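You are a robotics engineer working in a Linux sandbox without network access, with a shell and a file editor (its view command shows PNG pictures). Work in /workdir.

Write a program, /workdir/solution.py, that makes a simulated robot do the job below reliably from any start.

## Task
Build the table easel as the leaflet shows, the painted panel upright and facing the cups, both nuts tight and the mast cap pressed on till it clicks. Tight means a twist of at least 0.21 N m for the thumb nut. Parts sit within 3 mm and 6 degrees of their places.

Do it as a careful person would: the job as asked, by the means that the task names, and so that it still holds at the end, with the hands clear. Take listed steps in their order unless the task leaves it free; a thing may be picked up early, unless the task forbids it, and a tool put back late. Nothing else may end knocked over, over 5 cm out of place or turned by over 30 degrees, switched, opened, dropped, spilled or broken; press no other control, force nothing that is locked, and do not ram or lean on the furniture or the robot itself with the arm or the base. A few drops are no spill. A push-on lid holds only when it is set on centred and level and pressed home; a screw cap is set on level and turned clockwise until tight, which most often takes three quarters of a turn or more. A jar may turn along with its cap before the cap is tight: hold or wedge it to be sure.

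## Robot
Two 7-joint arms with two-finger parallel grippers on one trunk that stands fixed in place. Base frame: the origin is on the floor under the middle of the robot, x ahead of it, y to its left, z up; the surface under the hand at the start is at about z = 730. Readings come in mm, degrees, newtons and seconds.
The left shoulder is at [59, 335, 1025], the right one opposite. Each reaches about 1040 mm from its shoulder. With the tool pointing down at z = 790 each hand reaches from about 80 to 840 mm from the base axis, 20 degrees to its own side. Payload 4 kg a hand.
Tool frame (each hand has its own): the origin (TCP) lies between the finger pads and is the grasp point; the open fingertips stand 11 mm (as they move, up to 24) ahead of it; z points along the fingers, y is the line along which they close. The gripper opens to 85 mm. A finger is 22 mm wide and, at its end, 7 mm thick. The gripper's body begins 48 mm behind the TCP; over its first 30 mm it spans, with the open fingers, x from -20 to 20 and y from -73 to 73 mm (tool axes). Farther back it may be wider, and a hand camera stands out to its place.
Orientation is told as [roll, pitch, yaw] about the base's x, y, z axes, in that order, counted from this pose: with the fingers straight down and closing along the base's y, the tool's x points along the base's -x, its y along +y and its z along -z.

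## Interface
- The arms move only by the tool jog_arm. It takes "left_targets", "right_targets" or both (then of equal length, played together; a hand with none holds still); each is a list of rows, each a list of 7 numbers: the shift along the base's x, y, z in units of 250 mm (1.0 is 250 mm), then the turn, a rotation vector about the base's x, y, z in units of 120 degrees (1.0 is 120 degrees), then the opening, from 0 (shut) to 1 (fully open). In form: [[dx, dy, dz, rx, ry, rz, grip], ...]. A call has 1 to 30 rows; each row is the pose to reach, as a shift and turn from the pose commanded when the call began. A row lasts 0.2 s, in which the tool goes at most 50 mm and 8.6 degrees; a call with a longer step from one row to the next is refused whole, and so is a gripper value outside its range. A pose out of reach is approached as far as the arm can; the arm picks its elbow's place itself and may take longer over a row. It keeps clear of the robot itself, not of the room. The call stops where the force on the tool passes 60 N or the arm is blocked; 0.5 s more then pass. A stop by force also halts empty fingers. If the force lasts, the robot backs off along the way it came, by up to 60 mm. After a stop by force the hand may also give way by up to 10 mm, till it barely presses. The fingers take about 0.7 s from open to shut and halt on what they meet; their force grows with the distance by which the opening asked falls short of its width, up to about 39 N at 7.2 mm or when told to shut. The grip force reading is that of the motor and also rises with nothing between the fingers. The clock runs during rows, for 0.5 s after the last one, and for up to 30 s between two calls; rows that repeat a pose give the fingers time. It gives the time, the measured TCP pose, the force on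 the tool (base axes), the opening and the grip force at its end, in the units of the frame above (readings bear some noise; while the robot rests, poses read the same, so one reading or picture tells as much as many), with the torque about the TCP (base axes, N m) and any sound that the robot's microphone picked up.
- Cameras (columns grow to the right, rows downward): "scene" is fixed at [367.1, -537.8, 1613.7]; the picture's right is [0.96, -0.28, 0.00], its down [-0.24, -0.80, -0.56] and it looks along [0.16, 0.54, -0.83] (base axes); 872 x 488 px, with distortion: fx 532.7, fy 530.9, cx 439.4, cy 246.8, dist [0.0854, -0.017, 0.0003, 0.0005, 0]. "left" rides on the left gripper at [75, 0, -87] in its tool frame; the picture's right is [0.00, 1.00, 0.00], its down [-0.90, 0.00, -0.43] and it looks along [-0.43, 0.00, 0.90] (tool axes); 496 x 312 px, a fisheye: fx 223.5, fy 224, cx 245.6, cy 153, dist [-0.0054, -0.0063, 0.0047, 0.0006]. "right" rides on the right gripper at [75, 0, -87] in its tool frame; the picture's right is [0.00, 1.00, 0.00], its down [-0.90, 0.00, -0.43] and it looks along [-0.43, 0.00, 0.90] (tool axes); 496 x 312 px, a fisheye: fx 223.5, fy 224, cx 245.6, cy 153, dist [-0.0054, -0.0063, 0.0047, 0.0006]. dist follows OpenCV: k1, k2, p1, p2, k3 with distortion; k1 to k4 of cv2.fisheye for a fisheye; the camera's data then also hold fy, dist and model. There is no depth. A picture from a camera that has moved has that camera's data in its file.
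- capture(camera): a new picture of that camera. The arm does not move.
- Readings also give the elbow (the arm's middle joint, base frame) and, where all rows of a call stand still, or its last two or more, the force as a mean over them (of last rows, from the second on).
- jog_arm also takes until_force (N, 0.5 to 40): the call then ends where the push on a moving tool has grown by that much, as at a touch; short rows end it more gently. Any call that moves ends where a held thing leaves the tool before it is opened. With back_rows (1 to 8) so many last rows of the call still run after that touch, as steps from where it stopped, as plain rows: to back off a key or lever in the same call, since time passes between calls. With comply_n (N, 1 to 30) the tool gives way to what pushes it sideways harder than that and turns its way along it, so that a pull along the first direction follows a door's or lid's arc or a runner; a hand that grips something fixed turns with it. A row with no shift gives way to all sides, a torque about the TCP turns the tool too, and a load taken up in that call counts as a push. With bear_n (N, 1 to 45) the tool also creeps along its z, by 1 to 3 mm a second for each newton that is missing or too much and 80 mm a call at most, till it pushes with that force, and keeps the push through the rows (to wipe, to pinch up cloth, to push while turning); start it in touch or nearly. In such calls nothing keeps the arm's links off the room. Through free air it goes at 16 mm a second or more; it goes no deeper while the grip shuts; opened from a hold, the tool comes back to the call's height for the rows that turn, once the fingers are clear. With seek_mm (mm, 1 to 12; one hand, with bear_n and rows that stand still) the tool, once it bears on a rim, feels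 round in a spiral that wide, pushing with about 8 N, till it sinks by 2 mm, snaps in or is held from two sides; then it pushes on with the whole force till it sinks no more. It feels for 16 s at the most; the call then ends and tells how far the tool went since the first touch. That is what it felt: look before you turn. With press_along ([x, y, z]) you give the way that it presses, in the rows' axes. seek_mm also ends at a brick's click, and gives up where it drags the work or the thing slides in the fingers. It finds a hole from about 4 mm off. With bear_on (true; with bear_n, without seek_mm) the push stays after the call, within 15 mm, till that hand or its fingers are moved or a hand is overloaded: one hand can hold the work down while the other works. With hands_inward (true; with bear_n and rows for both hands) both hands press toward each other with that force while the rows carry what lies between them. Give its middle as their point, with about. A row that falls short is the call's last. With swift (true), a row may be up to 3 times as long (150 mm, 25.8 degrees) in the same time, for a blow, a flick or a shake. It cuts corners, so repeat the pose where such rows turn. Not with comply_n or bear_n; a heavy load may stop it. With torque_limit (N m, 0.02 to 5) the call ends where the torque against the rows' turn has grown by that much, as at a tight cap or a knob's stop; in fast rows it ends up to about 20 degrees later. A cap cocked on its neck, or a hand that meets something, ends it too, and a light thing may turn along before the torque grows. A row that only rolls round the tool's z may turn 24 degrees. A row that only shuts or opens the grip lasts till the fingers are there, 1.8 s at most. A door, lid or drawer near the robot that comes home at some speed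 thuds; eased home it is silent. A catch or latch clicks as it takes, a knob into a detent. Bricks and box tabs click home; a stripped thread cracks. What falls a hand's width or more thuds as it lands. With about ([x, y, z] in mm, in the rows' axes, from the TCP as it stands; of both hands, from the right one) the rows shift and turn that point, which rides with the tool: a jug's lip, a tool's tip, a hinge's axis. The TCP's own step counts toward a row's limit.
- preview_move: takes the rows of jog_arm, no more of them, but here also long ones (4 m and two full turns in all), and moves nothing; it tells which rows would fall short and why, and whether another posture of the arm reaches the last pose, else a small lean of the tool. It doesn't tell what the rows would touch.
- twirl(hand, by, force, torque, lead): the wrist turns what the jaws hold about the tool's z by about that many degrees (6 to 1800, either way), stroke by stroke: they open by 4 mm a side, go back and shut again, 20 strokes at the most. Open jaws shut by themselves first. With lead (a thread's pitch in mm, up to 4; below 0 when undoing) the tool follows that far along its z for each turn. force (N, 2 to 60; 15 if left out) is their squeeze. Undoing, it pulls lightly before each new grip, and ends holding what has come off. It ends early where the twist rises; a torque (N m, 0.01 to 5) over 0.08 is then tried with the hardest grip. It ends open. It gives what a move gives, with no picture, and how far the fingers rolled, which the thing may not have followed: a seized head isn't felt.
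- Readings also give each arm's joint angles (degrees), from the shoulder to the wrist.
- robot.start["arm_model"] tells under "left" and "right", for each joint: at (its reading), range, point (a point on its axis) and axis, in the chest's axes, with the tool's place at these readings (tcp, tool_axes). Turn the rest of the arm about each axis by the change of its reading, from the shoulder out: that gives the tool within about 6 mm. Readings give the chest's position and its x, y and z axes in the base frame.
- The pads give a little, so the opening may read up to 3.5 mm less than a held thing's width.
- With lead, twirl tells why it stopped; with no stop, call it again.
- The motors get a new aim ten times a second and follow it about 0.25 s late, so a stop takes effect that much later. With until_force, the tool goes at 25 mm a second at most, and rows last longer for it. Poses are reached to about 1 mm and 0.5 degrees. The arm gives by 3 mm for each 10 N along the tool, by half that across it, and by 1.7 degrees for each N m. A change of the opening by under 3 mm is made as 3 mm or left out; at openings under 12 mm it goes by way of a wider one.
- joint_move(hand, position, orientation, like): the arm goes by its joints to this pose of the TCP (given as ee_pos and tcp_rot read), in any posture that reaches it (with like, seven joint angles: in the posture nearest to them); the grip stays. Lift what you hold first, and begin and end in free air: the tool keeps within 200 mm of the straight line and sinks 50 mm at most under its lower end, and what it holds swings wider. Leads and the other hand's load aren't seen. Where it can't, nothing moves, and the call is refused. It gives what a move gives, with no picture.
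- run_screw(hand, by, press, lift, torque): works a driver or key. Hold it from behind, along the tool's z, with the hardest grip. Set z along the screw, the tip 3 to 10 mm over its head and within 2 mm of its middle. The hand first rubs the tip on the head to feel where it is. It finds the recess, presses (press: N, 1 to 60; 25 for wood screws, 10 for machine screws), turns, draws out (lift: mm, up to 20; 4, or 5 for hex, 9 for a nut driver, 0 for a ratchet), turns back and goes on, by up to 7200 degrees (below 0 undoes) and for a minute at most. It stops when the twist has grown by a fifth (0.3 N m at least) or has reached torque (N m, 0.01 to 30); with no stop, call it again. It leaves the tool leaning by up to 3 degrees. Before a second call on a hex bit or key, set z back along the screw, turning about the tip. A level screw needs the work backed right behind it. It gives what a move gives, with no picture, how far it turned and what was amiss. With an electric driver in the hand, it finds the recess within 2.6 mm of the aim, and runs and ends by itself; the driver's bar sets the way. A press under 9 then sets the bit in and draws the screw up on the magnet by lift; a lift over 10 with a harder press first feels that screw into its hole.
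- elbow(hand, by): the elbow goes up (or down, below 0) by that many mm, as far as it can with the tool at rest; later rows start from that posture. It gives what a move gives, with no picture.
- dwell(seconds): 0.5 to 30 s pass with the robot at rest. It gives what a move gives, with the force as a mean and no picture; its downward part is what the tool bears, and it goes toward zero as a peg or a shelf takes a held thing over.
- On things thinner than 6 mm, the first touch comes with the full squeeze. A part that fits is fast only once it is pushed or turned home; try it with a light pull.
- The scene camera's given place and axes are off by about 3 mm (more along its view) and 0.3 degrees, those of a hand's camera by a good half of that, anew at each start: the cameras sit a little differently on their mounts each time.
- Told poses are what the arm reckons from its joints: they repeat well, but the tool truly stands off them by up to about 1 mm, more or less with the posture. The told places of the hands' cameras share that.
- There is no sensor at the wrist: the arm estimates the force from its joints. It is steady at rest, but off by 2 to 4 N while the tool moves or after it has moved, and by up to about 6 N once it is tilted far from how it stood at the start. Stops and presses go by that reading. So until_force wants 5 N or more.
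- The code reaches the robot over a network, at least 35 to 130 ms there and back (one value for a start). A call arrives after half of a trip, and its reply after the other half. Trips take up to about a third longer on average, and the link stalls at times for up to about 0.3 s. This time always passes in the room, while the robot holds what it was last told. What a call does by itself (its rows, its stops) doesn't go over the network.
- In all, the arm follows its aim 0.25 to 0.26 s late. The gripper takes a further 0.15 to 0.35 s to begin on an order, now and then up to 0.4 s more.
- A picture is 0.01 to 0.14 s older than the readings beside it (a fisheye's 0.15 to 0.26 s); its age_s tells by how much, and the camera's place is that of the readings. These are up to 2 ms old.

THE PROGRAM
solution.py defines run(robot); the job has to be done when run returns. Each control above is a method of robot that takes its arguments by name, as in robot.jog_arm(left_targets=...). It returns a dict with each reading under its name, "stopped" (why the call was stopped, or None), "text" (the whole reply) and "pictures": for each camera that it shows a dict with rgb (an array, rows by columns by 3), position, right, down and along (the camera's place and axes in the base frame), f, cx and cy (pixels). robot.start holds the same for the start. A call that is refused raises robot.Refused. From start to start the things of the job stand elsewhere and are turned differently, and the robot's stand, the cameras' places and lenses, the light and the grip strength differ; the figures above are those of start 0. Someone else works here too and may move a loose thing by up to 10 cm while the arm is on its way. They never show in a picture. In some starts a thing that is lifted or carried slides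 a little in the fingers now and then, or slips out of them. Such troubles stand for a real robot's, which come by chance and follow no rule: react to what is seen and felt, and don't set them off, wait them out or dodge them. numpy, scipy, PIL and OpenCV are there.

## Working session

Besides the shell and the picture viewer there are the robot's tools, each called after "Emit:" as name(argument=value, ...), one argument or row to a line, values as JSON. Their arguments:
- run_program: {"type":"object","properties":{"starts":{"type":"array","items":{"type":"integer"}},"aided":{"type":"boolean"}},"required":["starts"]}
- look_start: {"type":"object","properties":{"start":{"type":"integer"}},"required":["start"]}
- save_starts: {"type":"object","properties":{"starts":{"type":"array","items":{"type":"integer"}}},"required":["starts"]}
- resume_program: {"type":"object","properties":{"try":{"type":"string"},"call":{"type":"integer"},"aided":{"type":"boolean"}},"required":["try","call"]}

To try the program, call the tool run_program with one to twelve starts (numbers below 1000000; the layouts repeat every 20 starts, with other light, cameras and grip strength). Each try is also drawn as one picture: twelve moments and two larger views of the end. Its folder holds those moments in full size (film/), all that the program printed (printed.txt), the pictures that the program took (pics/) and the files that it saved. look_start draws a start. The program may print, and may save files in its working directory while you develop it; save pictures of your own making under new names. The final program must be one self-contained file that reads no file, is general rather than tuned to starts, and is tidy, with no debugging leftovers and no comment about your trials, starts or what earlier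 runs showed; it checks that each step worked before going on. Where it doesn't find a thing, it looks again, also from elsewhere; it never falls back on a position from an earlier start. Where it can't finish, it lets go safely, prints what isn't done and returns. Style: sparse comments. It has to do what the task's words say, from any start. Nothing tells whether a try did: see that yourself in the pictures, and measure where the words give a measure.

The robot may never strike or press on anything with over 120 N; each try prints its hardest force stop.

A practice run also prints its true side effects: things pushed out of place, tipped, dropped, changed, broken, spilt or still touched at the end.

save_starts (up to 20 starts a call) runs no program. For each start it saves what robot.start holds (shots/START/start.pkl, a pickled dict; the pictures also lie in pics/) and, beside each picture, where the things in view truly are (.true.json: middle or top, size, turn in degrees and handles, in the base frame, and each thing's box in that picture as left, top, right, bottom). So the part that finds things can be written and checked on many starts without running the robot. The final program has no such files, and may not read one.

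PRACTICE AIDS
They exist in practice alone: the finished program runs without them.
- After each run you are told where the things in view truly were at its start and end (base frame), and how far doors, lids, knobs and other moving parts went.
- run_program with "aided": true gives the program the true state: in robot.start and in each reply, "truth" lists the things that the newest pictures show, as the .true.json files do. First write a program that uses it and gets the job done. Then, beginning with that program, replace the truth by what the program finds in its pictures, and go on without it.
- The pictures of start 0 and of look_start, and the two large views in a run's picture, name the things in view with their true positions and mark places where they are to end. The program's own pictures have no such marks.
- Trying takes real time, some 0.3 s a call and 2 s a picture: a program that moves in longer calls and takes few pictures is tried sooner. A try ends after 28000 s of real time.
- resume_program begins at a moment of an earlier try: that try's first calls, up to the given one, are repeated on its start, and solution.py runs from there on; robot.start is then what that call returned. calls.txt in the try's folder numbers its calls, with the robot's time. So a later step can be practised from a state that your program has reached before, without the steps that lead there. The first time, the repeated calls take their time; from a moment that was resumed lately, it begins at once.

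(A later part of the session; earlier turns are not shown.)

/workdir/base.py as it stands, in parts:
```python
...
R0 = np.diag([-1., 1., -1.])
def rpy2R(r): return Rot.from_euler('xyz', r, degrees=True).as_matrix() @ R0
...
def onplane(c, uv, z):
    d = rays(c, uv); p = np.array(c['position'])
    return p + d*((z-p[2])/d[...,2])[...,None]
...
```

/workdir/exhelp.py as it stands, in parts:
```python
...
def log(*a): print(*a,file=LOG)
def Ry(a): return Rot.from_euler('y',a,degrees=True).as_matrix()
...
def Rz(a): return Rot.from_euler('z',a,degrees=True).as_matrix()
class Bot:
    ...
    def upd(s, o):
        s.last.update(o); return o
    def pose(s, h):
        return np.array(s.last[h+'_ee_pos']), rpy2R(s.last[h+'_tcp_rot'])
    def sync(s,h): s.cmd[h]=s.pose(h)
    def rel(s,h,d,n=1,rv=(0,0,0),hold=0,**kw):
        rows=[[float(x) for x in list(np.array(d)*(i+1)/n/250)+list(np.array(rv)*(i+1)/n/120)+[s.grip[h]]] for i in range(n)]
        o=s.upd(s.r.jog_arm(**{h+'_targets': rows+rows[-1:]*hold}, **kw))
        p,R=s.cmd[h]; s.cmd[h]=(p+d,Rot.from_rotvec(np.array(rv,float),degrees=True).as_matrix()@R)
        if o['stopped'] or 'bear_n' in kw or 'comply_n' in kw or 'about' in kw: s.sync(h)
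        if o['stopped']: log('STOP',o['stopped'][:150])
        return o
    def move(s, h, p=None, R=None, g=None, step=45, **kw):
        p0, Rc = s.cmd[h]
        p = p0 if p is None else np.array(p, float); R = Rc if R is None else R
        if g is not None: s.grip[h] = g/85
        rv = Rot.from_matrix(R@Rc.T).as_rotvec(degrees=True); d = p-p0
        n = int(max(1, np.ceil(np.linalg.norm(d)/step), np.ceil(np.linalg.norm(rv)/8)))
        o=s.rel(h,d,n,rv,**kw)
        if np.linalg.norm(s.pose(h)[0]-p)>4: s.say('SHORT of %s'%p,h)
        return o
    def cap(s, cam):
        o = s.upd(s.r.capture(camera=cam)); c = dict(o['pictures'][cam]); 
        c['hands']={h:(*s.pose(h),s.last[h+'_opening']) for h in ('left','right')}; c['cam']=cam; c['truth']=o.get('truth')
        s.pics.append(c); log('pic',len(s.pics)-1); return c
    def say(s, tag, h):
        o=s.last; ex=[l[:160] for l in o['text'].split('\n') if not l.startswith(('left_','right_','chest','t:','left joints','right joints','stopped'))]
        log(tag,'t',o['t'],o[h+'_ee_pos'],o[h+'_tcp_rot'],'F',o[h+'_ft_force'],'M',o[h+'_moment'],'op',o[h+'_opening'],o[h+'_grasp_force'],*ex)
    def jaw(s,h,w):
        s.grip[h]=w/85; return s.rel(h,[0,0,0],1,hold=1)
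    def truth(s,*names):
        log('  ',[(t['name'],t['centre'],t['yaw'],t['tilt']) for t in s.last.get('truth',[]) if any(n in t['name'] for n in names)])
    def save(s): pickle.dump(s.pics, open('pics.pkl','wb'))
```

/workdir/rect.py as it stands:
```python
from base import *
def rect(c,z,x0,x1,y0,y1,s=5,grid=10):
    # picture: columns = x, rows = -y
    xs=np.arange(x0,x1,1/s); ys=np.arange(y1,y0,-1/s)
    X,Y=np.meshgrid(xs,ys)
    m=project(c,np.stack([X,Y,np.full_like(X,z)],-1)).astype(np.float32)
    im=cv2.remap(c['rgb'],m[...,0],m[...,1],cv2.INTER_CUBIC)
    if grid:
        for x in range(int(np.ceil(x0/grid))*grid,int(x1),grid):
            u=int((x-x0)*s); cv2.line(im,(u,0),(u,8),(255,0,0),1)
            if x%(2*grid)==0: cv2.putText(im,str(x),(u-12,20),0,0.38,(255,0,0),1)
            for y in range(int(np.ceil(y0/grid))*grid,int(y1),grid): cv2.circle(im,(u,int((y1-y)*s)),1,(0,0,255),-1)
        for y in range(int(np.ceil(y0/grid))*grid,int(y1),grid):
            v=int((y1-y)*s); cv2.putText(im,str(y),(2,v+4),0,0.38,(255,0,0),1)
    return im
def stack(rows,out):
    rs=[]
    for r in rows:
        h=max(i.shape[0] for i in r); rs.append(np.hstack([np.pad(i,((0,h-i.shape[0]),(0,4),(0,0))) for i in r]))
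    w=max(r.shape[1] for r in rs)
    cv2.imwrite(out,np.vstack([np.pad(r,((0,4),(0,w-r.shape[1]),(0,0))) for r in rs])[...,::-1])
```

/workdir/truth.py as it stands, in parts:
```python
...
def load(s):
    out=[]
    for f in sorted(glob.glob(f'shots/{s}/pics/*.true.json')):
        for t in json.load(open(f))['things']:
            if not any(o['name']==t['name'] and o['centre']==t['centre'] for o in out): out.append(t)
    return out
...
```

View /workdir/tmp/a.png

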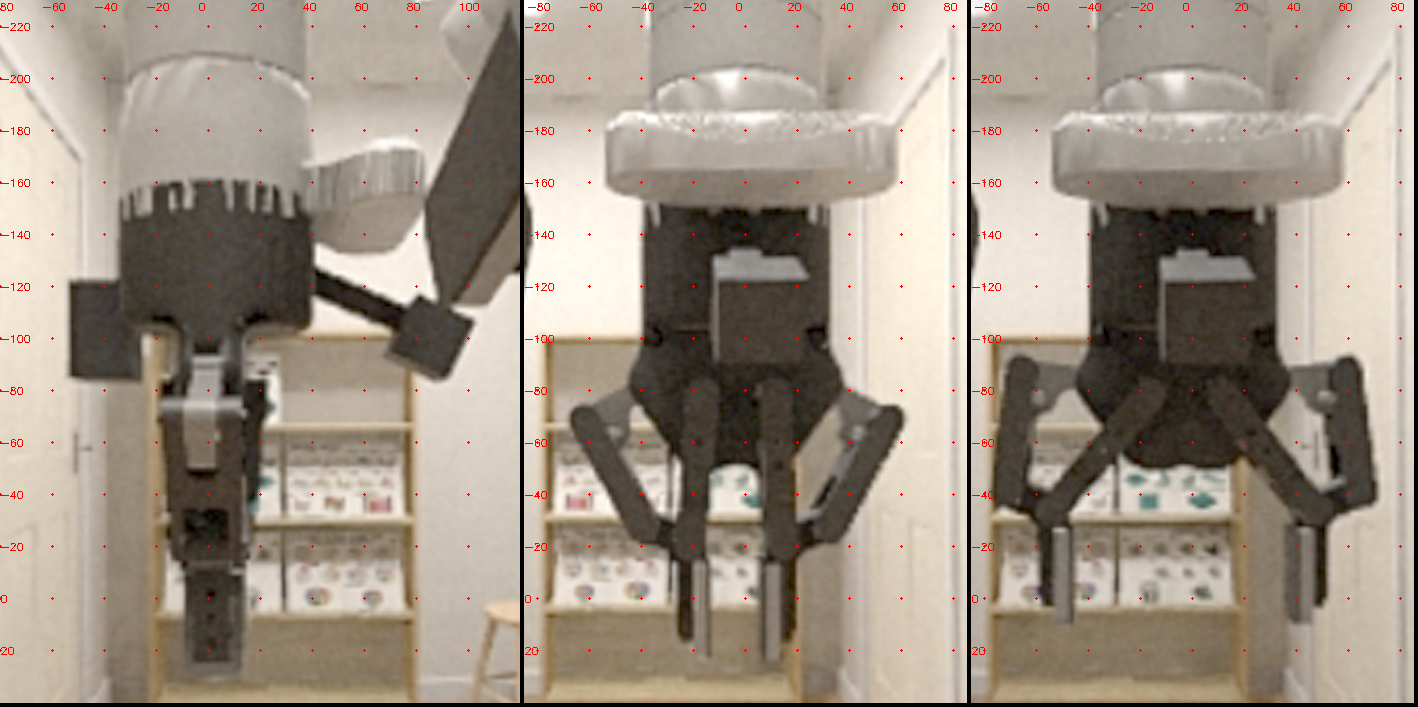

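```bash
cd /workdir
python3 - <<'E'
s=open('exhelp.py').read()
s=s.replace("if o['stopped'] or 'bear_n' in kw","if o['stopped'] or 'out of reach' in o['text'] or 'bear_n' in kw").replace("o['stopped'][:150]","o['stopped'][12:260]")
open('exhelp.py','w').write(s)
E
cat > ex1.py <<'E'
def uprights(b):
    h='left'
    for y0,y1 in [(240,-35),(296,145)]:
        R=rpy2R([0,30,0])
        b.move(h,[570,y0,900],R,g=36)
        b.move(h,[570,y0,770.5],R)
        b.jaw(h,0)
        b.move(h,[570,y0,930],R)
        R=rpy2R([0,-60,0])
        b.move(h,[591.5,y1,930],R)
        b.move(h,[591.5,y1,892],R)
        b.move(h,[591.5,y1,864],R,until_force=8); b.say('in',h)
        if b.pose(h)[0][2]>872:
            b.rel(h,[0,0,0],1,bear_n=10,seek_mm=4,press_along=[0,0,-1]); b.say('seek',h)
        b.jaw(h,40)
        b.rel(h,[-60,0,35],3)
        b.move(h,[450,y1+100,1000],rpy2R([0,-20,0]))
    b.move(h,[450,350,1050],R0)
def pegs(b):
    h='right'
    for y0,y1 in [(-125,145),(-177,-35)]:
        R=Ry(-25)@R0
        off=np.array([-21,0,19.5])
        P=np.array([495,y0,750])+off
        b.move(h,P+[0,0,60],R,g=34)
        b.move(h,P,R)
        b.jaw(h,0)
        b.move(h,P+[0,0,70],R)
        T=np.array([600,y1,800])+off
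        b.move(h,T+[-34,0,0],R)
        b.move(h,T+[1,0,0],R,until_force=6); b.say('in',h)
        b.jaw(h,30); b.rel(h,[-30,0,50],2)
        b.move(h,[450,-100,900])
    b.move(h,[450,-300,1050],R0)
def run(robot):
    b = Bot(robot)
    led=[t for t in robot.start['truth'] if 'ledge' in t['name']][0]
    if abs(led['yaw']+90)>3:
        h='left'
        b.move(h,[600,215,850],Rz(90)@R0,g=20); b.move(h,[600,215,772]); b.cap(h)
        for f in (6,10,14):
            b.rel(h,[0,-45,0],4,until_force=f); b.say('push',h); b.cap(h)
            if not b.last['stopped']: break
        b.rel(h,[0,10,80],2); b.cap('scene'); b.save(); return
    b.move('right', [450,-300,1050],R0)
    uprights(b); pegs(b)
    h='left'; R=Rz(90)@R0
    b.move(h,[425,77,860],R,g=70); b.cap(h); b.truth('upright','peg')
    b.move(h,[425,77,765]); b.jaw(h,0); b.say('ledge',h); b.cap(h)
    b.move(h,[425,77,990]); b.move(h,[603,77,990]); b.cap(h)
    b.move(h,[603,77,942]); b.cap(h); b.truth('ledge','upright')
    b.move(h,[603,77,925],until_force=6); b.say('enter',h); b.cap(h); b.truth('ledge','upright')
    if b.last['stopped']:
        b.rel(h,[0,0,0],1,bear_n=8,seek_mm=3); b.say('seek',h); b.cap(h); b.truth('ledge','upright')
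    p=b.pose(h)[0]; b.rel(h,[0,0,826-p[2]],8,until_force=10); b.say('down',h); b.cap(h); b.truth('ledge','upright','peg')
    b.jaw(h,66); b.rel(h,[0,0,170],4); b.cap(h); b.truth('ledge','upright','peg')
    b.move(h,[540,360,900],R0,g=42); b.move(h,[540,360,768]); b.jaw(h,0); b.say('rail',h)
    b.move(h,[540,360,1000]); b.move(h,[610,55,1000],R); b.move(h,[610,55,984]); b.cap(h)
    b.move(h,[610,55,936],until_force=6); b.say('down',h); b.cap(h); b.truth('rail','upright')
    b.jaw(h,42); b.rel(h,[0,0,80],2); b.cap(h); b.truth('rail','upright')
    b.move(h,[450,350,1050],R0)
    h='right'
    for y0,y1 in [(-135,145),(-185,-35)]:
        b.move(h,[415,y0,850],R0,g=38); b.move(h,[415,y0,773]); b.jaw(h,0); b.say('washer',h); b.cap(h)
        b.move(h,[450,y0,1000]); b.move(h,[610,y1,1000]); b.move(h,[610,y1,980]); b.cap(h); b.truth('washer')
        b.move(h,[610,y1,957],until_force=5); b.say('down',h)
        b.jaw(h,38); b.rel(h,[0,0,50],2); b.cap(h); b.truth('washer')
        b.move(h,[480,-100,1000])
    b.move(h,[505,-270,850],Rz(-90)@R0,g=44); b.move(h,[505,-270,767]); b.jaw(h,0); b.say('nut',h); b.cap(h)
    b.move(h,[505,-200,1000]); b.move(h,[610,-35,1000],Rz(-170)@R0); b.move(h,[610,-35,982]); b.cap(h); b.truth('nut')
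    b.move(h,[610,-35,965],until_force=5); b.say('down',h); b.cap(h); b.truth('nut')
    b.save()
E
cat base.py exhelp.py ex1.py > solution.py
```

```text
(no output)
```

Emit:
run_program(
  starts=[1,15],
  aided=true,
)

```text
start 1: the program ran to its end; ended at 195 s after 109 calls; force stops 0; side effects: easel nut1 is still touched; picture: runs/009_start1/film.png
truly, at the start (base frame, mm): easel upright middle [552.0, 240.0, 752.0], turned -90.0 degrees; thick washer middle [415.0, -135.0, 752.0], turned -90.0 degrees; white water cup middle [559.0, -340.0, 759.0], turned 136.0 degrees; easel upright middle [552.0, 296.0, 752.0], turned -90.0 degrees; thick washer middle [415.0, -185.0, 752.0], turned -90.0 degrees; white water cup middle [651.0, -141.0, 759.0], turned 17.0 degrees; dark peg middle [503.0, -125.0, 750.0], turned -90.0 degrees; dark peg middle [503.0, -177.0, 750.0], turned -90.0 degrees; dark peg middle [487.0, -229.0, 750.0], turned -90.0 degrees; grooved ledge middle [425.0, 55.0, 757.0], turned -90.0 degrees; easel cross rail middle [540.0, 360.0, 753.0], turned 0.0 degrees; short mast middle [462.0, 427.0, 749.0], turned -90.0 degrees; painted panel middle [648.0, -245.0, 817.0], turned -90.0 degrees; panel clamp middle [612.0, 495.0, 746.0], turned 111.0 degrees; thumb nut middle [454.0, -384.0, 742.0], turned -116.0 degrees; thumb nut middle [505.0, -270.0, 749.0], turned -13.0 degrees
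truly, at the end (base frame, mm): easel upright middle [610.0, -31.0, 850.0], turned -90.0 degrees; thick washer middle [466.0, 246.0, 744.0], turned -50.0 degrees; white water cup middle [559.0, -340.0, 759.0], turned 136.0 degrees; easel upright middle [700.0, 145.0, 797.0], turned -90.0 degrees; thick washer middle [611.0, -35.0, 959.0], turned -90.0 degrees; white water cup middle [651.0, -141.0, 759.0], turned 17.0 degrees; dark peg middle [550.0, 136.0, 775.0], turned -72.0 degrees; dark peg middle [607.0, -33.0, 800.0], turned -89.0 degrees; dark peg middle [487.0, -230.0, 750.0], turned -93.0 degrees; grooved ledge middle [603.0, 61.0, 891.0], turned -90.0 degrees; easel cross rail middle [602.0, 62.0, 929.0], turned 95.0 degrees; short mast middle [462.0, 427.0, 749.0], turned -90.0 degrees; painted panel middle [647.0, -245.0, 817.0], turned -90.0 degrees; panel clamp middle [612.0, 496.0, 746.0], turned 110.0 degrees; thumb nut middle [454.0, -384.0, 742.0], turned -113.0 degrees; thumb nut middle [610.0, -35.0, 969.0], turned -93.0 degrees

start 15: the program ran to its end; ended at 8 s after 7 calls; force stops 0; side effects: none; picture: runs/009_start15/film.png
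truly, at the start (base frame, mm): easel upright middle [552.0, 240.0, 752.0], turned -90.0 degrees; thick washer middle [415.0, -135.0, 752.0], turned -90.0 degrees; white water cup middle [524.0, -357.0, 759.0], turned 96.0 degrees; easel upright middle [552.0, 296.0, 752.0], turned -90.0 degrees; thick washer middle [415.0, -185.0, 752.0], turned -90.0 degrees; white water cup middle [606.0, -277.0, 759.0], turned -83.0 degrees; dark peg middle [503.0, -125.0, 750.0], turned -90.0 degrees; dark peg middle [503.0, -177.0, 750.0], turned -90.0 degrees; dark peg middle [487.0, -229.0, 750.0], turned -90.0 degrees; grooved ledge middle [425.0, 91.0, 757.0], turned -74.0 degrees; easel cross rail middle [540.0, 360.0, 753.0], turned 0.0 degrees; short mast middle [462.0, 427.0, 749.0], turned -90.0 degrees; painted panel middle [649.0, -245.0, 817.0], turned -90.0 degrees; panel clamp middle [549.0, 499.0, 745.0], turned 94.0 degrees; thumb nut middle [366.0, -357.0, 742.0], turned -107.0 degrees; thumb nut middle [457.0, -340.0, 749.0], turned 25.0 degrees
truly, at the end (base frame, mm): easel upright middle [552.0, 240.0, 752.0], turned -90.0 degrees; thick washer middle [415.0, -135.0, 752.0], turned -90.0 degrees; white water cup middle [524.0, -357.0, 759.0], turned 96.0 degrees; easel upright middle [552.0, 296.0, 752.0], turned -90.0 degrees; thick washer middle [415.0, -185.0, 752.0], turned -90.0 degrees; white water cup middle [606.0, -277.0, 759.0], turned -83.0 degrees; dark peg middle [503.0, -125.0, 750.0], turned -90.0 degrees; dark peg middle [503.0, -177.0, 750.0], turned -90.0 degrees; dark peg middle [487.0, -229.0, 750.0], turned -90.0 degrees; grooved ledge middle [425.0, 91.0, 757.0], turned -74.0 degrees; easel cross rail middle [540.0, 360.0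, 753.0], turned 0.0 degrees; short mast middle [462.0, 427.0, 749.0], turned -90.0 degrees; painted panel middle [649.0, -245.0, 817.0], turned -90.0 degrees; panel clamp middle [549.0, 499.0, 745.0], turned 94.0 degrees; thumb nut middle [366.0, -357.0, 742.0], turned -107.0 degrees; thumb nut middle [457.0, -340.0, 749.0], turned 25.0 degrees
```

```bash
cd /workdir; for d in runs/009*; do echo $d; grep -v '^pic' $d/log.txt | sed 's/, /,/g; s/\.0\b//g; s/easel //g' | cut -c1-330; done; tail -2 runs/009_start1/calls.txt
```

```text
runs/009_start1
STOP ow 1 (left hand): the force on the tool changed by as much as was asked; the commanded pose now lies on the row's line,as far along as the tool got
SHORT of [591.5 -35.  864. ] t 13.5 [592.1,-35.2,885.9] [0,-60.1,0] F [2.6,-2.2,-1.5] M [0.23,0.13,0.28] op 19.9 27.8
in t 13.5 [592.1,-35.2,885.9] [0,-60.1,0] F [2.6,-2.2,-1.5] M [0.23,0.13,0.28] op 19.9 27.8
seek t 31.7 [593.4,-35.6,865.7] [-0.4,-61.3,1.5] F [4.1,0.2,5.4] M [0.18,-0.2,0.12] op 19.9 27.4 the left tool went since the first touch: [1.5,-0.5,-2.1]
SHORT of [ 450.   65. 1000.] t 37 [448.1,64.3,993.9] [-0.1,-18.8,-0.5] F [1.2,-2.3,0.4] M [0.3,0.08,0] op 40.2 0.1
SHORT of [570. 296. 900.] t 39.1 [567.2,296.1,893.4] [-0.7,31.3,-0.5] F [-1.7,-2.7,0] M [0.17,-0.29,-0.26] op 35.9 0.1
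SHORT of [570.  296.  770.5] t 40.3 [567.5,295.6,767.2] [-0.1,31.2,-0.2] F [-4.8,-1.7,8.5] M [0.06,-0.55,-0.18] op 36.3 0.8
SHORT of [570. 296. 930.] t 44.1 [568.2,295.8,922.9] [-0.2,31.3,-0.4] F [-1.7,-1.2,1.6] M [0.04,-0.33,-0.1] op 19.9 28.1
SHORT of [591.5 145.  930. ] t 48.9 [590,144.6,923.7] [0.4,-58.7,-0.5] F [2.6,-2.9,-1.9] M [0.14,0.12,0.21] op 19.9 27.7
SHORT of [591.5 145.  892. ] t 49.7 [589.4,143.9,886.5] [0.5,-58.9,-0.6] F [5.2,0,-1.4] M [-0.01,0.32,-0.25] op 19.9 27.5
STOP ow 1 (left hand): the force on the tool changed by as much as was asked; the commanded pose now lies on the row's line,as far along as the tool got
SHORT of [591.5 145.  864. ] t 50.9 [589.7,144.7,886.3] [0.4,-58.7,-0.6] F [3.3,-1.6,0] M [0.15,0.38,0.04] op 19.9 27.7
in t 50.9 [589.7,144.7,886.3] [0.4,-58.7,-0.6] F [3.3,-1.6,0] M [0.15,0.38,0.04] op 19.9 27.7
seek t 68.1 [590,144.3,884.4] [-0.4,-59.2,0.8] F [2.1,-2.3,6.1] M [0,-0.11,-0.17] op 19.9 28.3 the left tool went since the first touch: [0.2,-0.2,-2.1]
SHORT of [ 450.  245. 1000.] t 74.6 [449.1,246.7,994.6] [0.1,-19.8,-0.7] F [1.5,-1.1,-2] M [0.19,0.1,-0.09] op 40.2 0
SHORT of [ 450.  350. 1050.] t 75.8 [448.2,352.2,1045.3] [-0.4,0.1,-0.9] F [2.1,-2,-1.5] M [0.31,0.43,-0.18] op 40.2 0
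in t 87.4 [579.9,144.6,819.3] [0.2,-25.1,-0.1] F [0.8,1.1,1.3] M [-0.11,0.08,0.07] op 15.6 27.9
in t 103.6 [579.7,-34.9,820] [-0.1,-24.8,0] F [-0.9,-0.6,1.8] M [-0.08,0.08,0.03] op 15.6 28
SHORT of [425.  77. 860.] t 112.3 [423.3,79.6,853.5] [-0.1,0.1,89.4] F [-1.6,-0.4,-0.1] M [0,-0.2,0] op 69.8 0.1
   [('upright',[610,-35,850],-90,0),('upright',[700,145,797],-90,76),('dark peg',[550,136,775],-72,82),('dark peg',[607,-35,800],-89,93),('dark peg',[487,-230,750],-93,90)]
SHORT of [425.  77. 765.] t 113.8 [423.5,79.2,759.2] [-0.2,0.5,89.4] F [0.1,-1.7,1.1] M [0.35,0,-0.07] op 69.8 0.1
ledge t 115.7 [423,78.3,763] [0,0.4,89.3] F [-3.3,-1.9,6.9] M [0.46,0.03,-0.05] op 49.9 27.9
SHORT of [425.  77. 990.] t 117.5 [423.8,79.8,985] [0,0.4,89.3] F [-0.2,-0.6,-0.7] M [0.06,-0.06,0.02] op 49.9 27.6
SHORT of [603.  77. 990.] t 118.9 [601.9,79.3,984.7] [0.1,0.4,89.3] F [1,-0.1,-1.6] M [0.02,0.03,-0.05] op 49.9 27.1
SHORT of [603.  77. 942.] t 120.8 [602.2,78.5,936.9] [0,0.5,89.3] F [-0.2,-2.2,-1.4] M [0.33,-0.07,-0.05] op 49.9 27.5
   [('upright',[610,-35,850],-90,0),('upright',[700,145,797],-90,76),('grooved ledge',[602,55,931],-91,0)]
SHORT of [603.  77. 925.] t 122.2 [602.4,78.4,920.1] [-0.1,1,89.3] F [-0.8,-2.3,1.2] M [-0.01,-0.35,0.01] op 49.9 27.8
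enter t 122.2 [602.4,78.4,920.1] [-0.1,1,89.3] F [-0.8,-2.3,1.2] M [-0.01,-0.35,0.01] op 49.9 27.8
   [('upright',[610,-35,850],-90,0),('upright',[700,145,797],-90,76),('grooved ledge',[602,57,918],-91,8)]
STOP ow 3 (left hand): the force on the tool changed by as much as was asked; the commanded pose now lies on the row's line,as far along as the tool got
down t 124.5 [602.4,79.7,895.8] [-0.4,0.3,89.6] F [-0.4,0.6,0.1] M [0.23,-0.1,0.08] op 49.9 27.6
   [('upright',[611,-30,850],-90,3),('upright',[700,145,797],-90,76),('dark peg',[550,136,775],-72,82),('dark peg',[608,-33,800],-90,93),('dark peg',[487,-230,750],-93,90),('grooved ledge',[602,63,898],-91,22)]
   [('upright',[610,-31,850],-90,3),('upright',[700,145,797],-90,76),('dark peg',[550,136,775],-72,82),('dark peg',[607,-33,800],-89,93),('dark peg',[487,-230,750],-93,90),('grooved ledge',[601,61,899],-90,21)]
rail t 134.9 [539.4,358.4,768.3] [0.2,0.1,-0.2] F [0,-2.7,0.9] M [0.3,0.12,-0.14] op 26.1 27.9
STOP ow 2 (left hand): the force on the tool changed by as much as was asked; the commanded pose now lies on the row's line,as far along as the tool got
down t 144.4 [610,55.4,938.9] [0.1,0.1,89.9] F [-1.5,0.7,0.2] M [-0.05,-0.21,0.14] op 26.1 27.9
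   [('upright',[610,-31,850],-90,3),('upright',[700,145,797],-90,76),('cross rail',[610,58,923],90,26)]
   [('upright',[609,-30,850],-90,3),('upright',[700,145,797],-90,76),('cross rail',[609,61,919],89,25)]
washer t 154.7 [414.1,-134.7,773.1] [0,0.1,0.2] F [-0.3,0.9,-0.6] M [-0.07,-0.14,0.1] op 21.8 27.3
SHORT of [ 610.  145. 1000.] t 159.5 [584.2,102,999.7] [0.2,-0.2,0.1] F [0.3,0.6,0.7] M [-0.09,0.04,0.15] op 21.8 27.9 right hand out of reach,approached as far as the arm can: row 7 (row 7: joint 4 at its end (1 is at the shoulder); short by 10 mm and 0 degrees)
SHORT of [610. 145. 980.] t 160.4 [584.5,103.4,997.1] [0.2,-0.2,0.2] F [0.3,0.8,0.9] M [-0.12,0.01,0.12] op 21.8 27.6 right hand out of reach,approached as far as the arm can: row 1 (row 1: joint 4 at its end (1 is at the shoulder); short by 24 mm and 0 degrees)
   [('thick washer',[585,103,976],-90,1),('thick washer',[415,-185,752],-90,0)]
SHORT of [610. 145. 957.] t 161.3 [586.5,107.1,992.9] [0.3,-0.7,0.2] F [-0.2,-0.3,1.3] M [0.07,-0.08,0.03] op 21.8 27.8 right hand out of reach,approached as far as the arm can: row 1 (row 1: joint 4 at its end (1 is at the shoulder); short by 26 mm and 0 degrees)
down t 161.3 [586.5,107.1,992.9] [0.3,-0.7,0.2] F [-0.2,-0.3,1.3] M [0.07,-0.08,0.03] op 21.8 27.8 right hand out of reach,approached as far as the arm can: row 1 (row 1: joint 4 at its end (1 is at the shoulder); short by 26 mm and 0 degrees)
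   [('thick washer',[466,246,744],-50,0),('thick washer',[415,-185,752],-90,0)]
washer t 170.8 [414.7,-184.9,773.5] [0.2,0.1,0.1] F [0.3,0.7,0.2] M [-0.03,-0.03,0.03] op 21.8 27.5
SHORT of [610. -35. 980.] t 175.3 [610.3,-36.3,983.8] [0.1,-0.1,0] F [0.2,-1.7,5.7] M [-0.11,-0.05,0.04] op 21.8 27.5
   [('thick washer',[466,246,744],-50,0),('thick washer',[611,-36,962],-90,5)]
STOP ow 1 (right hand): the force on the tool changed by as much as was asked; the commanded pose now lies on the row's line,as far along as the tool got
SHORT of [610. -35. 957.] t 176.6 [610.2,-35.1,982.9] [0.2,-0.2,0.1] F [0.2,0.6,0.2] M [-0.03,0.04,0.18] op 21.8 28
down t 176.6 [610.2,-35.1,982.9] [0.2,-0.2,0.1] F [0.2,0.6,0.2] M [-0.03,0.04,0.18] op 21.8 28
   [('thick washer',[466,246,744],-50,0),('thick washer',[610,-35,960],-91,11)]
nut t 186.6 [503.9,-269.6,767.7] [0,0.3,-90.2] F [-0.9,0.3,0.8] M [0.11,-0.12,0.15] op 27.3 27.7
SHORT of [610. -35. 982.] t 193.7 [610.7,-35,987.3] [-0.1,0.6,-169.9] F [0.9,0.3,5.1] M [0.02,0,0.14] op 27.3 28
   [('thumb nut',[454,-384,742],-113,49),('thumb nut',[610,-35,969],-93,1)]
STOP ow 1 (right hand): the force on the tool changed by as much as was asked; the commanded pose now lies on the row's line,as far along as the tool got
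SHORT of [610. -35. 965.] t 195 [610.5,-35,986.9] [0,0.5,-169.9] F [-0.2,0.7,0.4] M [0.02,-0.09,0.09] op 27.3 27.5
down t 195 [610.5,-35,986.9] [0,0.5,-169.9] F [-0.2,0.7,0.4] M [0.02,-0.09,0.09] op 27.3 27.5
   [('thumb nut',[454,-384,742],-113,49),('thumb nut',[610,-35,969],-93,1)]
runs/009_start15
push t 6.3 [600.8,172.8,772.5] [0,-0.4,90] F [0.4,5,0.8] M [-0.29,0.08,-0.01] op 20 0
108 195.0 s jog_arm
109 195.1 s capture
```

```bash
cd /workdir
python3 - <<'E'
s=open('exhelp.py').read()
s=s.replace("        if o['stopped']: log('STOP',o['stopped'][12:260])","""        if o['stopped']: log('STOP',o['stopped'][12:70])
        elif not kw and np.linalg.norm(d)>20:
            e=s.pose(h)[0]-s.cmd[h][0]; r=Rot.from_matrix(s.pose(h)[1]@s.cmd[h][1].T).magnitude()
            if np.linalg.norm(e)>1.3 or r>0.007: s.sync(h)""")
s=s.replace("if np.linalg.norm(s.pose(h)[0]-p)>4: s.say('SHORT of %s'%p,h)","if np.linalg.norm(s.pose(h)[0]-p)>4 and not kw: log('SHORT of %s'%p,s.pose(h)[0])")
open('exhelp.py','w').write(s)
import cv2,numpy as np,pickle
from rect import *
ims=[]
for i in range(12,20):
    d=pickle.load(open(f'shots/{i}/start.pkl','rb'))
    im=rect(d['pictures']['scene'],750,250,900,-480,680,0.68,0)
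    im=np.ascontiguousarray(np.rot90(im)); cv2.putText(im,str(i),(5,20),0,0.7,(255,0,0),2); ims.append(im)
stack([ims[k:k+2] for k in range(0,8,2)],'tmp/a.png')
E
```

```text
(no output)
```

View /workdir/tmp/a.png

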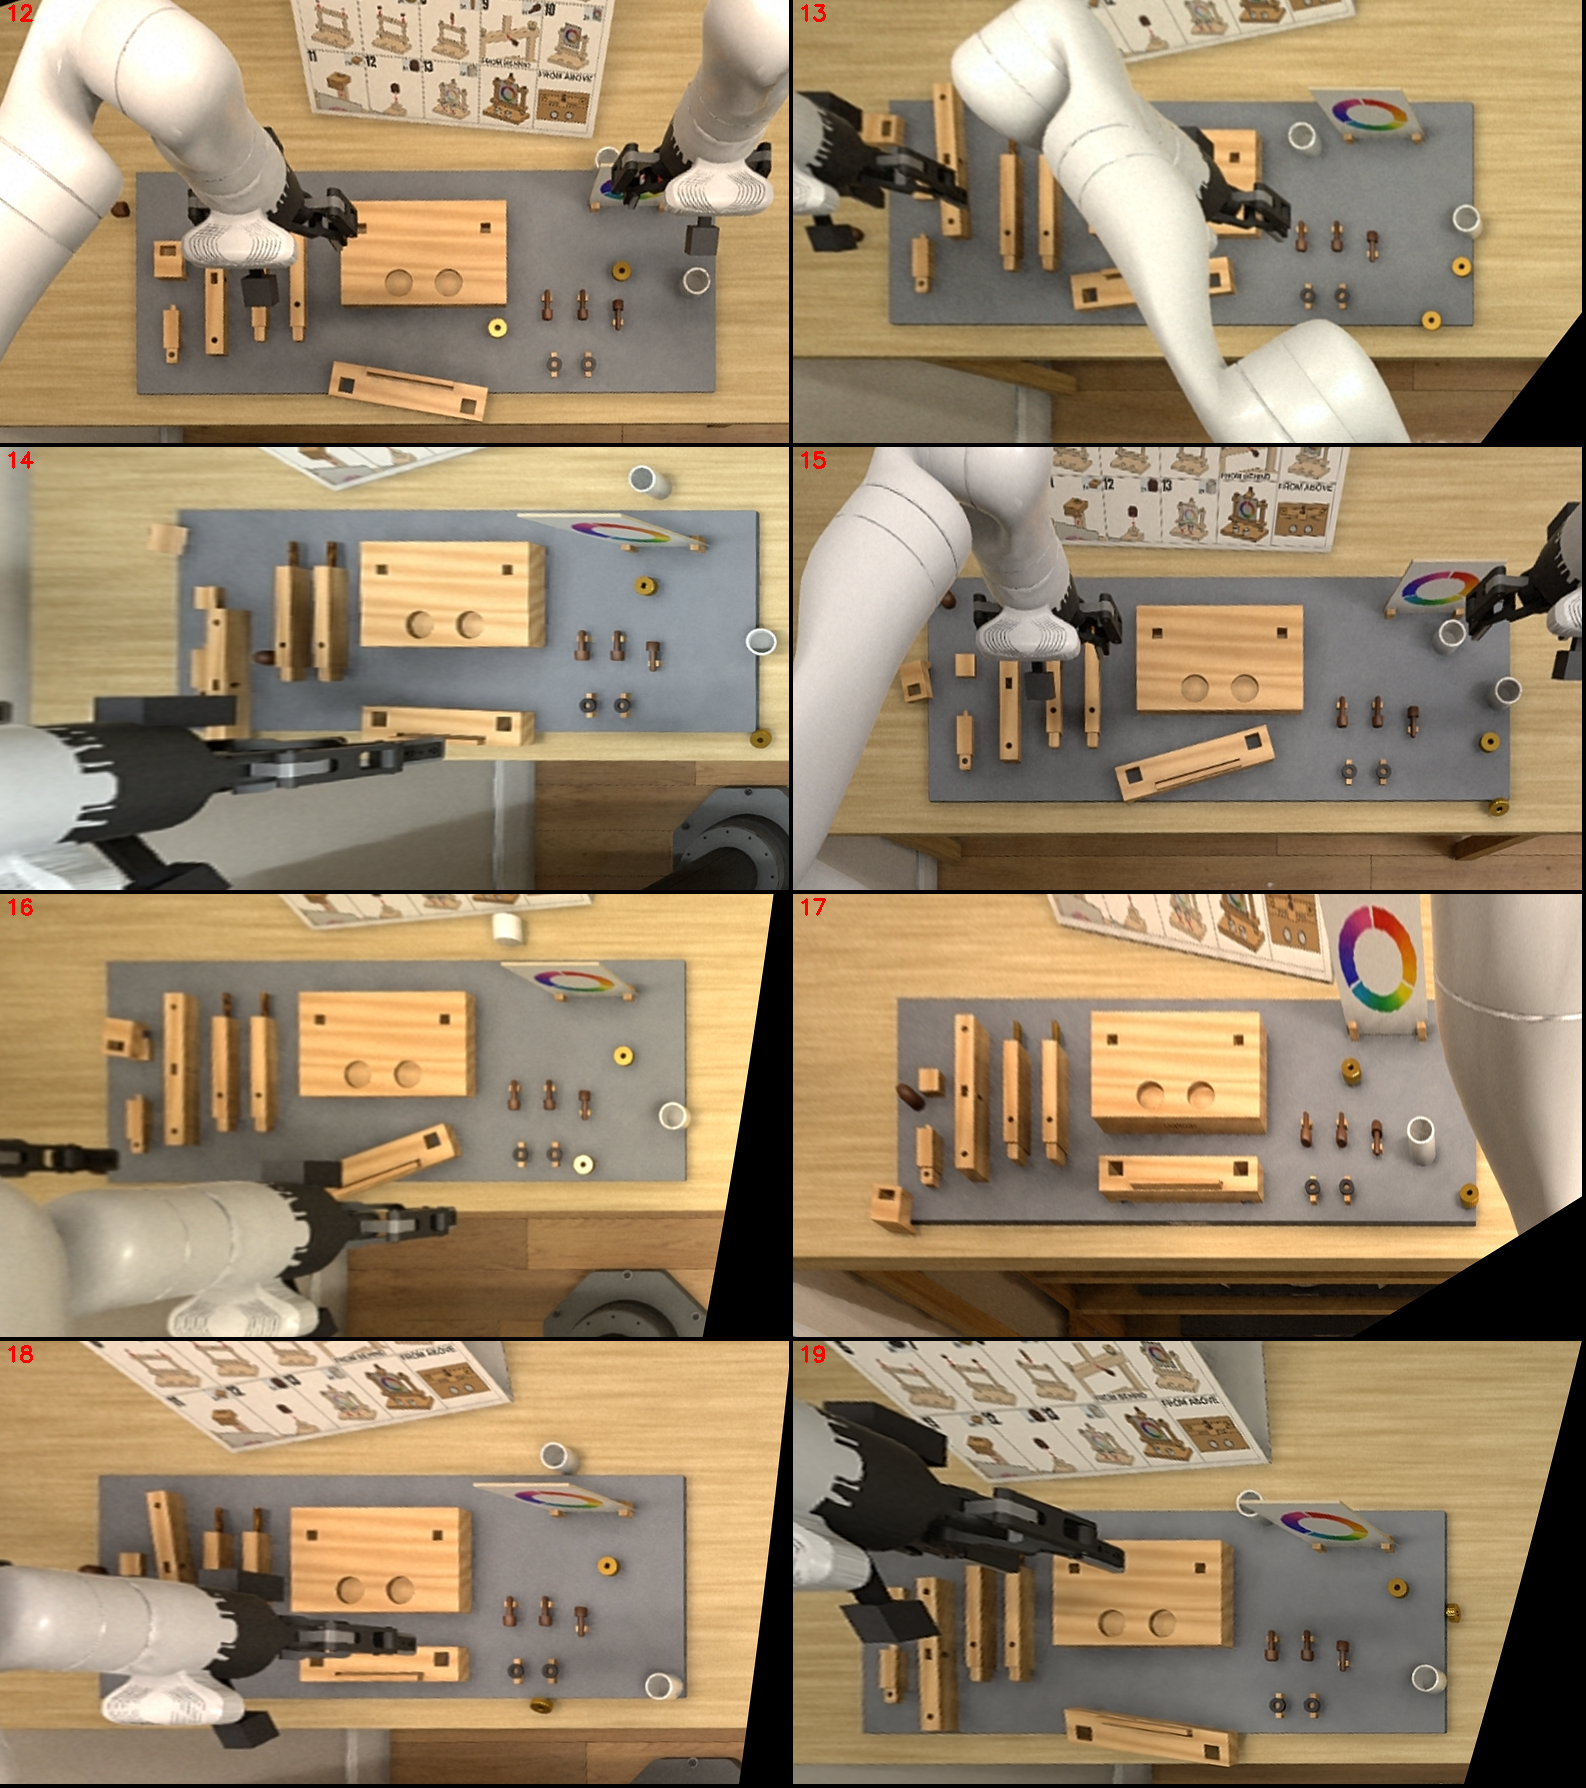

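```bash
cd /workdir
cat > ex1.py <<'E'
def push(b,h,d,f=12,tag='in'):
    n=int(np.ceil(np.linalg.norm(d)/4)); b.rel(h,np.array(d,float),n,until_force=f); b.say(tag,h)
def to(b,h,p,f=12,tag='in'): push(b,h,np.array(p)-b.cmd[h][0],f,tag)
def uprights(b,O):
    h='left'
    for y0,y1 in [(240,-35),(296,145)]:
        R=rpy2R([0,40,0])
        b.move(h,O+[570,y0,850],R,g=36)
        b.move(h,O+[570,y0,770.0],R)
        b.jaw(h,0)
        b.move(h,O+[570,y0,900],R)
        R=rpy2R([0,-50,0])
        b.move(h,O+[592,y1,930],R)
        b.move(h,O+[592,y1,892],R)
        to(b,h,O+[592,y1,865])
        b.jaw(h,40)
        b.rel(h,np.array([-60,0,55]),2)
        b.move(h,O+[500,y1+100,1000],rpy2R([0,-20,0]))
    b.truth('upright')
def run(robot):
    b = Bot(robot); T=robot.start['truth']
    get=lambda n:[t for t in T if n in t['name']]
    O=np.array(min(get('upright'),key=lambda t:t['centre'][1])['centre'])-[552,240,752]
    rail=get('rail')[0]; mode='C' if abs(rail['yaw'])>20 else ('B' if get('clamp')[0]['tilt']<1 else 'A')
    b.move('right', [450,-300,1050],R0)
    uprights(b,O); R9=Rz(90)@R0
    if mode=='A':
        b.move('left',[450,350,1050],R0)
        h='right'
        for y0,y1 in [(-125,145),(-177,-35)]:
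            R=Ry(-25)@R0; off=np.array([-21,0,19.5]); P=O+[495,y0,750]+off
            b.move(h,P+[0,0,60],R,g=34); b.move(h,P,R); b.jaw(h,0); b.move(h,P+[0,0,70],R)
            Q=O+[600,y1,800]+off
            b.move(h,Q+[-34,0,0],R); to(b,h,Q+[1,0,0],6)
            b.jaw(h,30); b.rel(h,np.array([-30,0,50]),2); b.move(h,[450,-100,900])
        b.move(h,[450,-300,1050],R0)
        h='left'; R=R9
        b.move(h,O+[425,77,860],R,g=70); b.move(h,O+[425,77,765]); b.jaw(h,0); b.say('ledge',h); b.cap(h)
        b.move(h,O+[425,77,990]); b.move(h,O+[603,77,990]); b.cap(h)
        b.move(h,O+[603,77,942]); b.cap(h); b.truth('ledge','upright')
        to(b,h,O+[603,77,925],7); b.cap(h); b.truth('ledge','upright')
        if not b.last['stopped']:
            b.move(h,O+[603,77,840]); b.say('low',h); to(b,h,O+[603,77,826],7)
        b.cap(h); b.truth('ledge','upright','peg')
        b.jaw(h,66); b.rel(h,np.array([0,0,170]),4); b.cap(h); b.truth('ledge','upright','peg')
        b.move(h,[450,350,1050],R0)
        h='right'; R=Rz(-90)@R0; P=np.array(get('panel')[0]['centre'])
        b.move(h,P+[0,-30,170],R,g=30); b.cap(h); b.move(h,P+[3,-30,75]); b.jaw(h,0); b.say('panel',h); b.cap(h); b.truth('panel')
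        b.move(h,P+[3,-30,170]); b.cap(h); b.truth('panel')
        b.move(h,O+[589,25,1000]); b.cap(h); b.truth('panel')
        pz=[t for t in b.last['truth'] if 'panel' in t['name'] and 'clamp' not in t['name']][0]
        to(b,h,O+[589,25,965],6); b.cap(h); b.truth('panel','ledge')
        b.jaw(h,30); b.rel(h,np.array([0,0,60]),2); b.cap(h); b.truth('panel','ledge')
        c=get('cup')[0]['centre']
        b.move(h,[c[0],c[1],900],R0,g=55); b.move(h,[c[0],c[1],778]); b.jaw(h,0); b.say('cup',h)
        b.move(h,[c[0],c[1],850]); b.move(h,O+[530,19,850],Ry(-15)@R0) ; b.cap(h); b.truth('cup')
    else:
        h='left'; P=np.array(rail['centre'])
        b.move(h,P+[0,0,100],Rz(rail['yaw']%180)@R0,g=42); b.move(h,P+[0,0,15]); b.jaw(h,0); b.say('rail',h)
        b.move(h,P+[0,0,247]); b.move(h,O+[610,55,1000],R9); b.move(h,O+[610,55,984]); b.cap(h)
        to(b,h,O+[610,55,936],7); b.cap(h); b.truth('rail','upright')
        b.jaw(h,42); b.rel(h,np.array([0,0,80]),2); b.cap(h); b.truth('rail','upright')
        if mode=='B':
            b.move(h,[450,350,1050],R0); h='right'
            b.move(h,O+[415,-135,850],R0,g=38); b.move(h,O+[415,-135,773]); b.jaw(h,0)
            b.move(h,O+[450,-135,1000]); b.move(h,O+[610,-35,1000]); b.move(h,O+[610,-35,982]); b.cap(h)
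            to(b,h,O+[610,-35,960],5); b.jaw(h,38); b.rel(h,np.array([0,0,50]),2); b.cap(h); b.truth('washer')
            P=np.array(min(get('nut'),key=lambda t:t['centre'][1])['centre'])
            b.move(h,P+[0,0,250]);b.move(h,P+[0,0,100],Rz(-90)@R0,g=44); b.move(h,P+[0,0,18]); b.jaw(h,0); b.say('nut',h); b.cap(h)
            b.move(h,P+[0,0,250]); b.move(h,O+[610,-35,1000]); b.move(h,O+[610,-35,984]); b.cap(h); b.truth('nut')
            to(b,h,O+[610,-35,965],5); b.cap(h); b.truth('nut')
            for i in range(4):
                o=b.upd(robot.twirl(hand=h,by=[360,1080,1800,1800][i],force=20,torque=0.3,lead=1.0)); b.say('twirl',h); log(o['stopped']); b.cap(h); b.truth('nut','upright')
                if o['stopped']: break
            b.sync(h); b.grip[h]=0.5; b.rel(h,np.array([0,0,60]),2); b.cap(h); b.truth('nut','upright')
        else:
            R=rpy2R([0,30,0])
            b.move(h,O+[485,427,850],R,g=38); b.move(h,O+[485,427,769.5]); b.jaw(h,0); b.say('mast',h); b.cap(h)
            b.move(h,O+[485,427,1000]); R=rpy2R([0,-60,0])
            b.move(h,O+[589.5,55,1040],R); b.move(h,O+[589.5,55,1008]); b.cap(h); b.truth('mast')
            to(b,h,O+[589.5,55,978],10); b.cap(h); b.truth('mast')
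            b.jaw(h,40); b.rel(h,np.array([-60,0,55]),2); b.cap(h); b.truth('mast')
            b.move(h,[400,330,1000],Ry(20)@R0,g=40); b.move(h,[400,330,850]); c=b.cap(h)
            im=c['rgb'].astype(int); m=((im[...,0]<130)&(im[...,0]>im[...,2]+22)&(im[...,0]>1.35*im[...,1])).astype(np.uint8); m[190:]=0
            m=cv2.morphologyEx(m,cv2.MORPH_OPEN,np.ones((9,9))); n,l,st,ce=cv2.connectedComponentsWithStats(m)
            k=min(range(1,n),key=lambda k:np.hypot(*(ce[k]-[246,140]))); P=onplane(c,ce[k],755); log('cap',P,st[k])
            b.move(h,P+[0,0,60],R0); b.cap(h); b.move(h,P+[0,0,17]); b.jaw(h,0); b.say('cap',h); b.cap(h)
            b.move(h,P+[0,0,300]); b.move(h,O+[610,55,1060]); b.move(h,O+[610,55,1036]); b.cap(h)
            for f in (6,10,10): to(b,h,O+[610,55,1010],f); log(b.last.get('sound'),[k for k in b.last if 'sound' in k or 'hear' in k])
            b.cap(h); b.jaw(h,40); b.rel(h,np.array([0,0,50]),2); b.jaw(h,8); b.cap(h)
            for f in (15,15,15): push(b,h,[0,0,-50 if b.cmd[h][0][2]>1055 else -8],f,'press')
            b.rel(h,np.array([-50,0,40]),2); b.cap(h)
    b.cap('scene'); b.save()
E
cat base.py exhelp.py ex1.py > solution.py
```

```text
(no output)
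```

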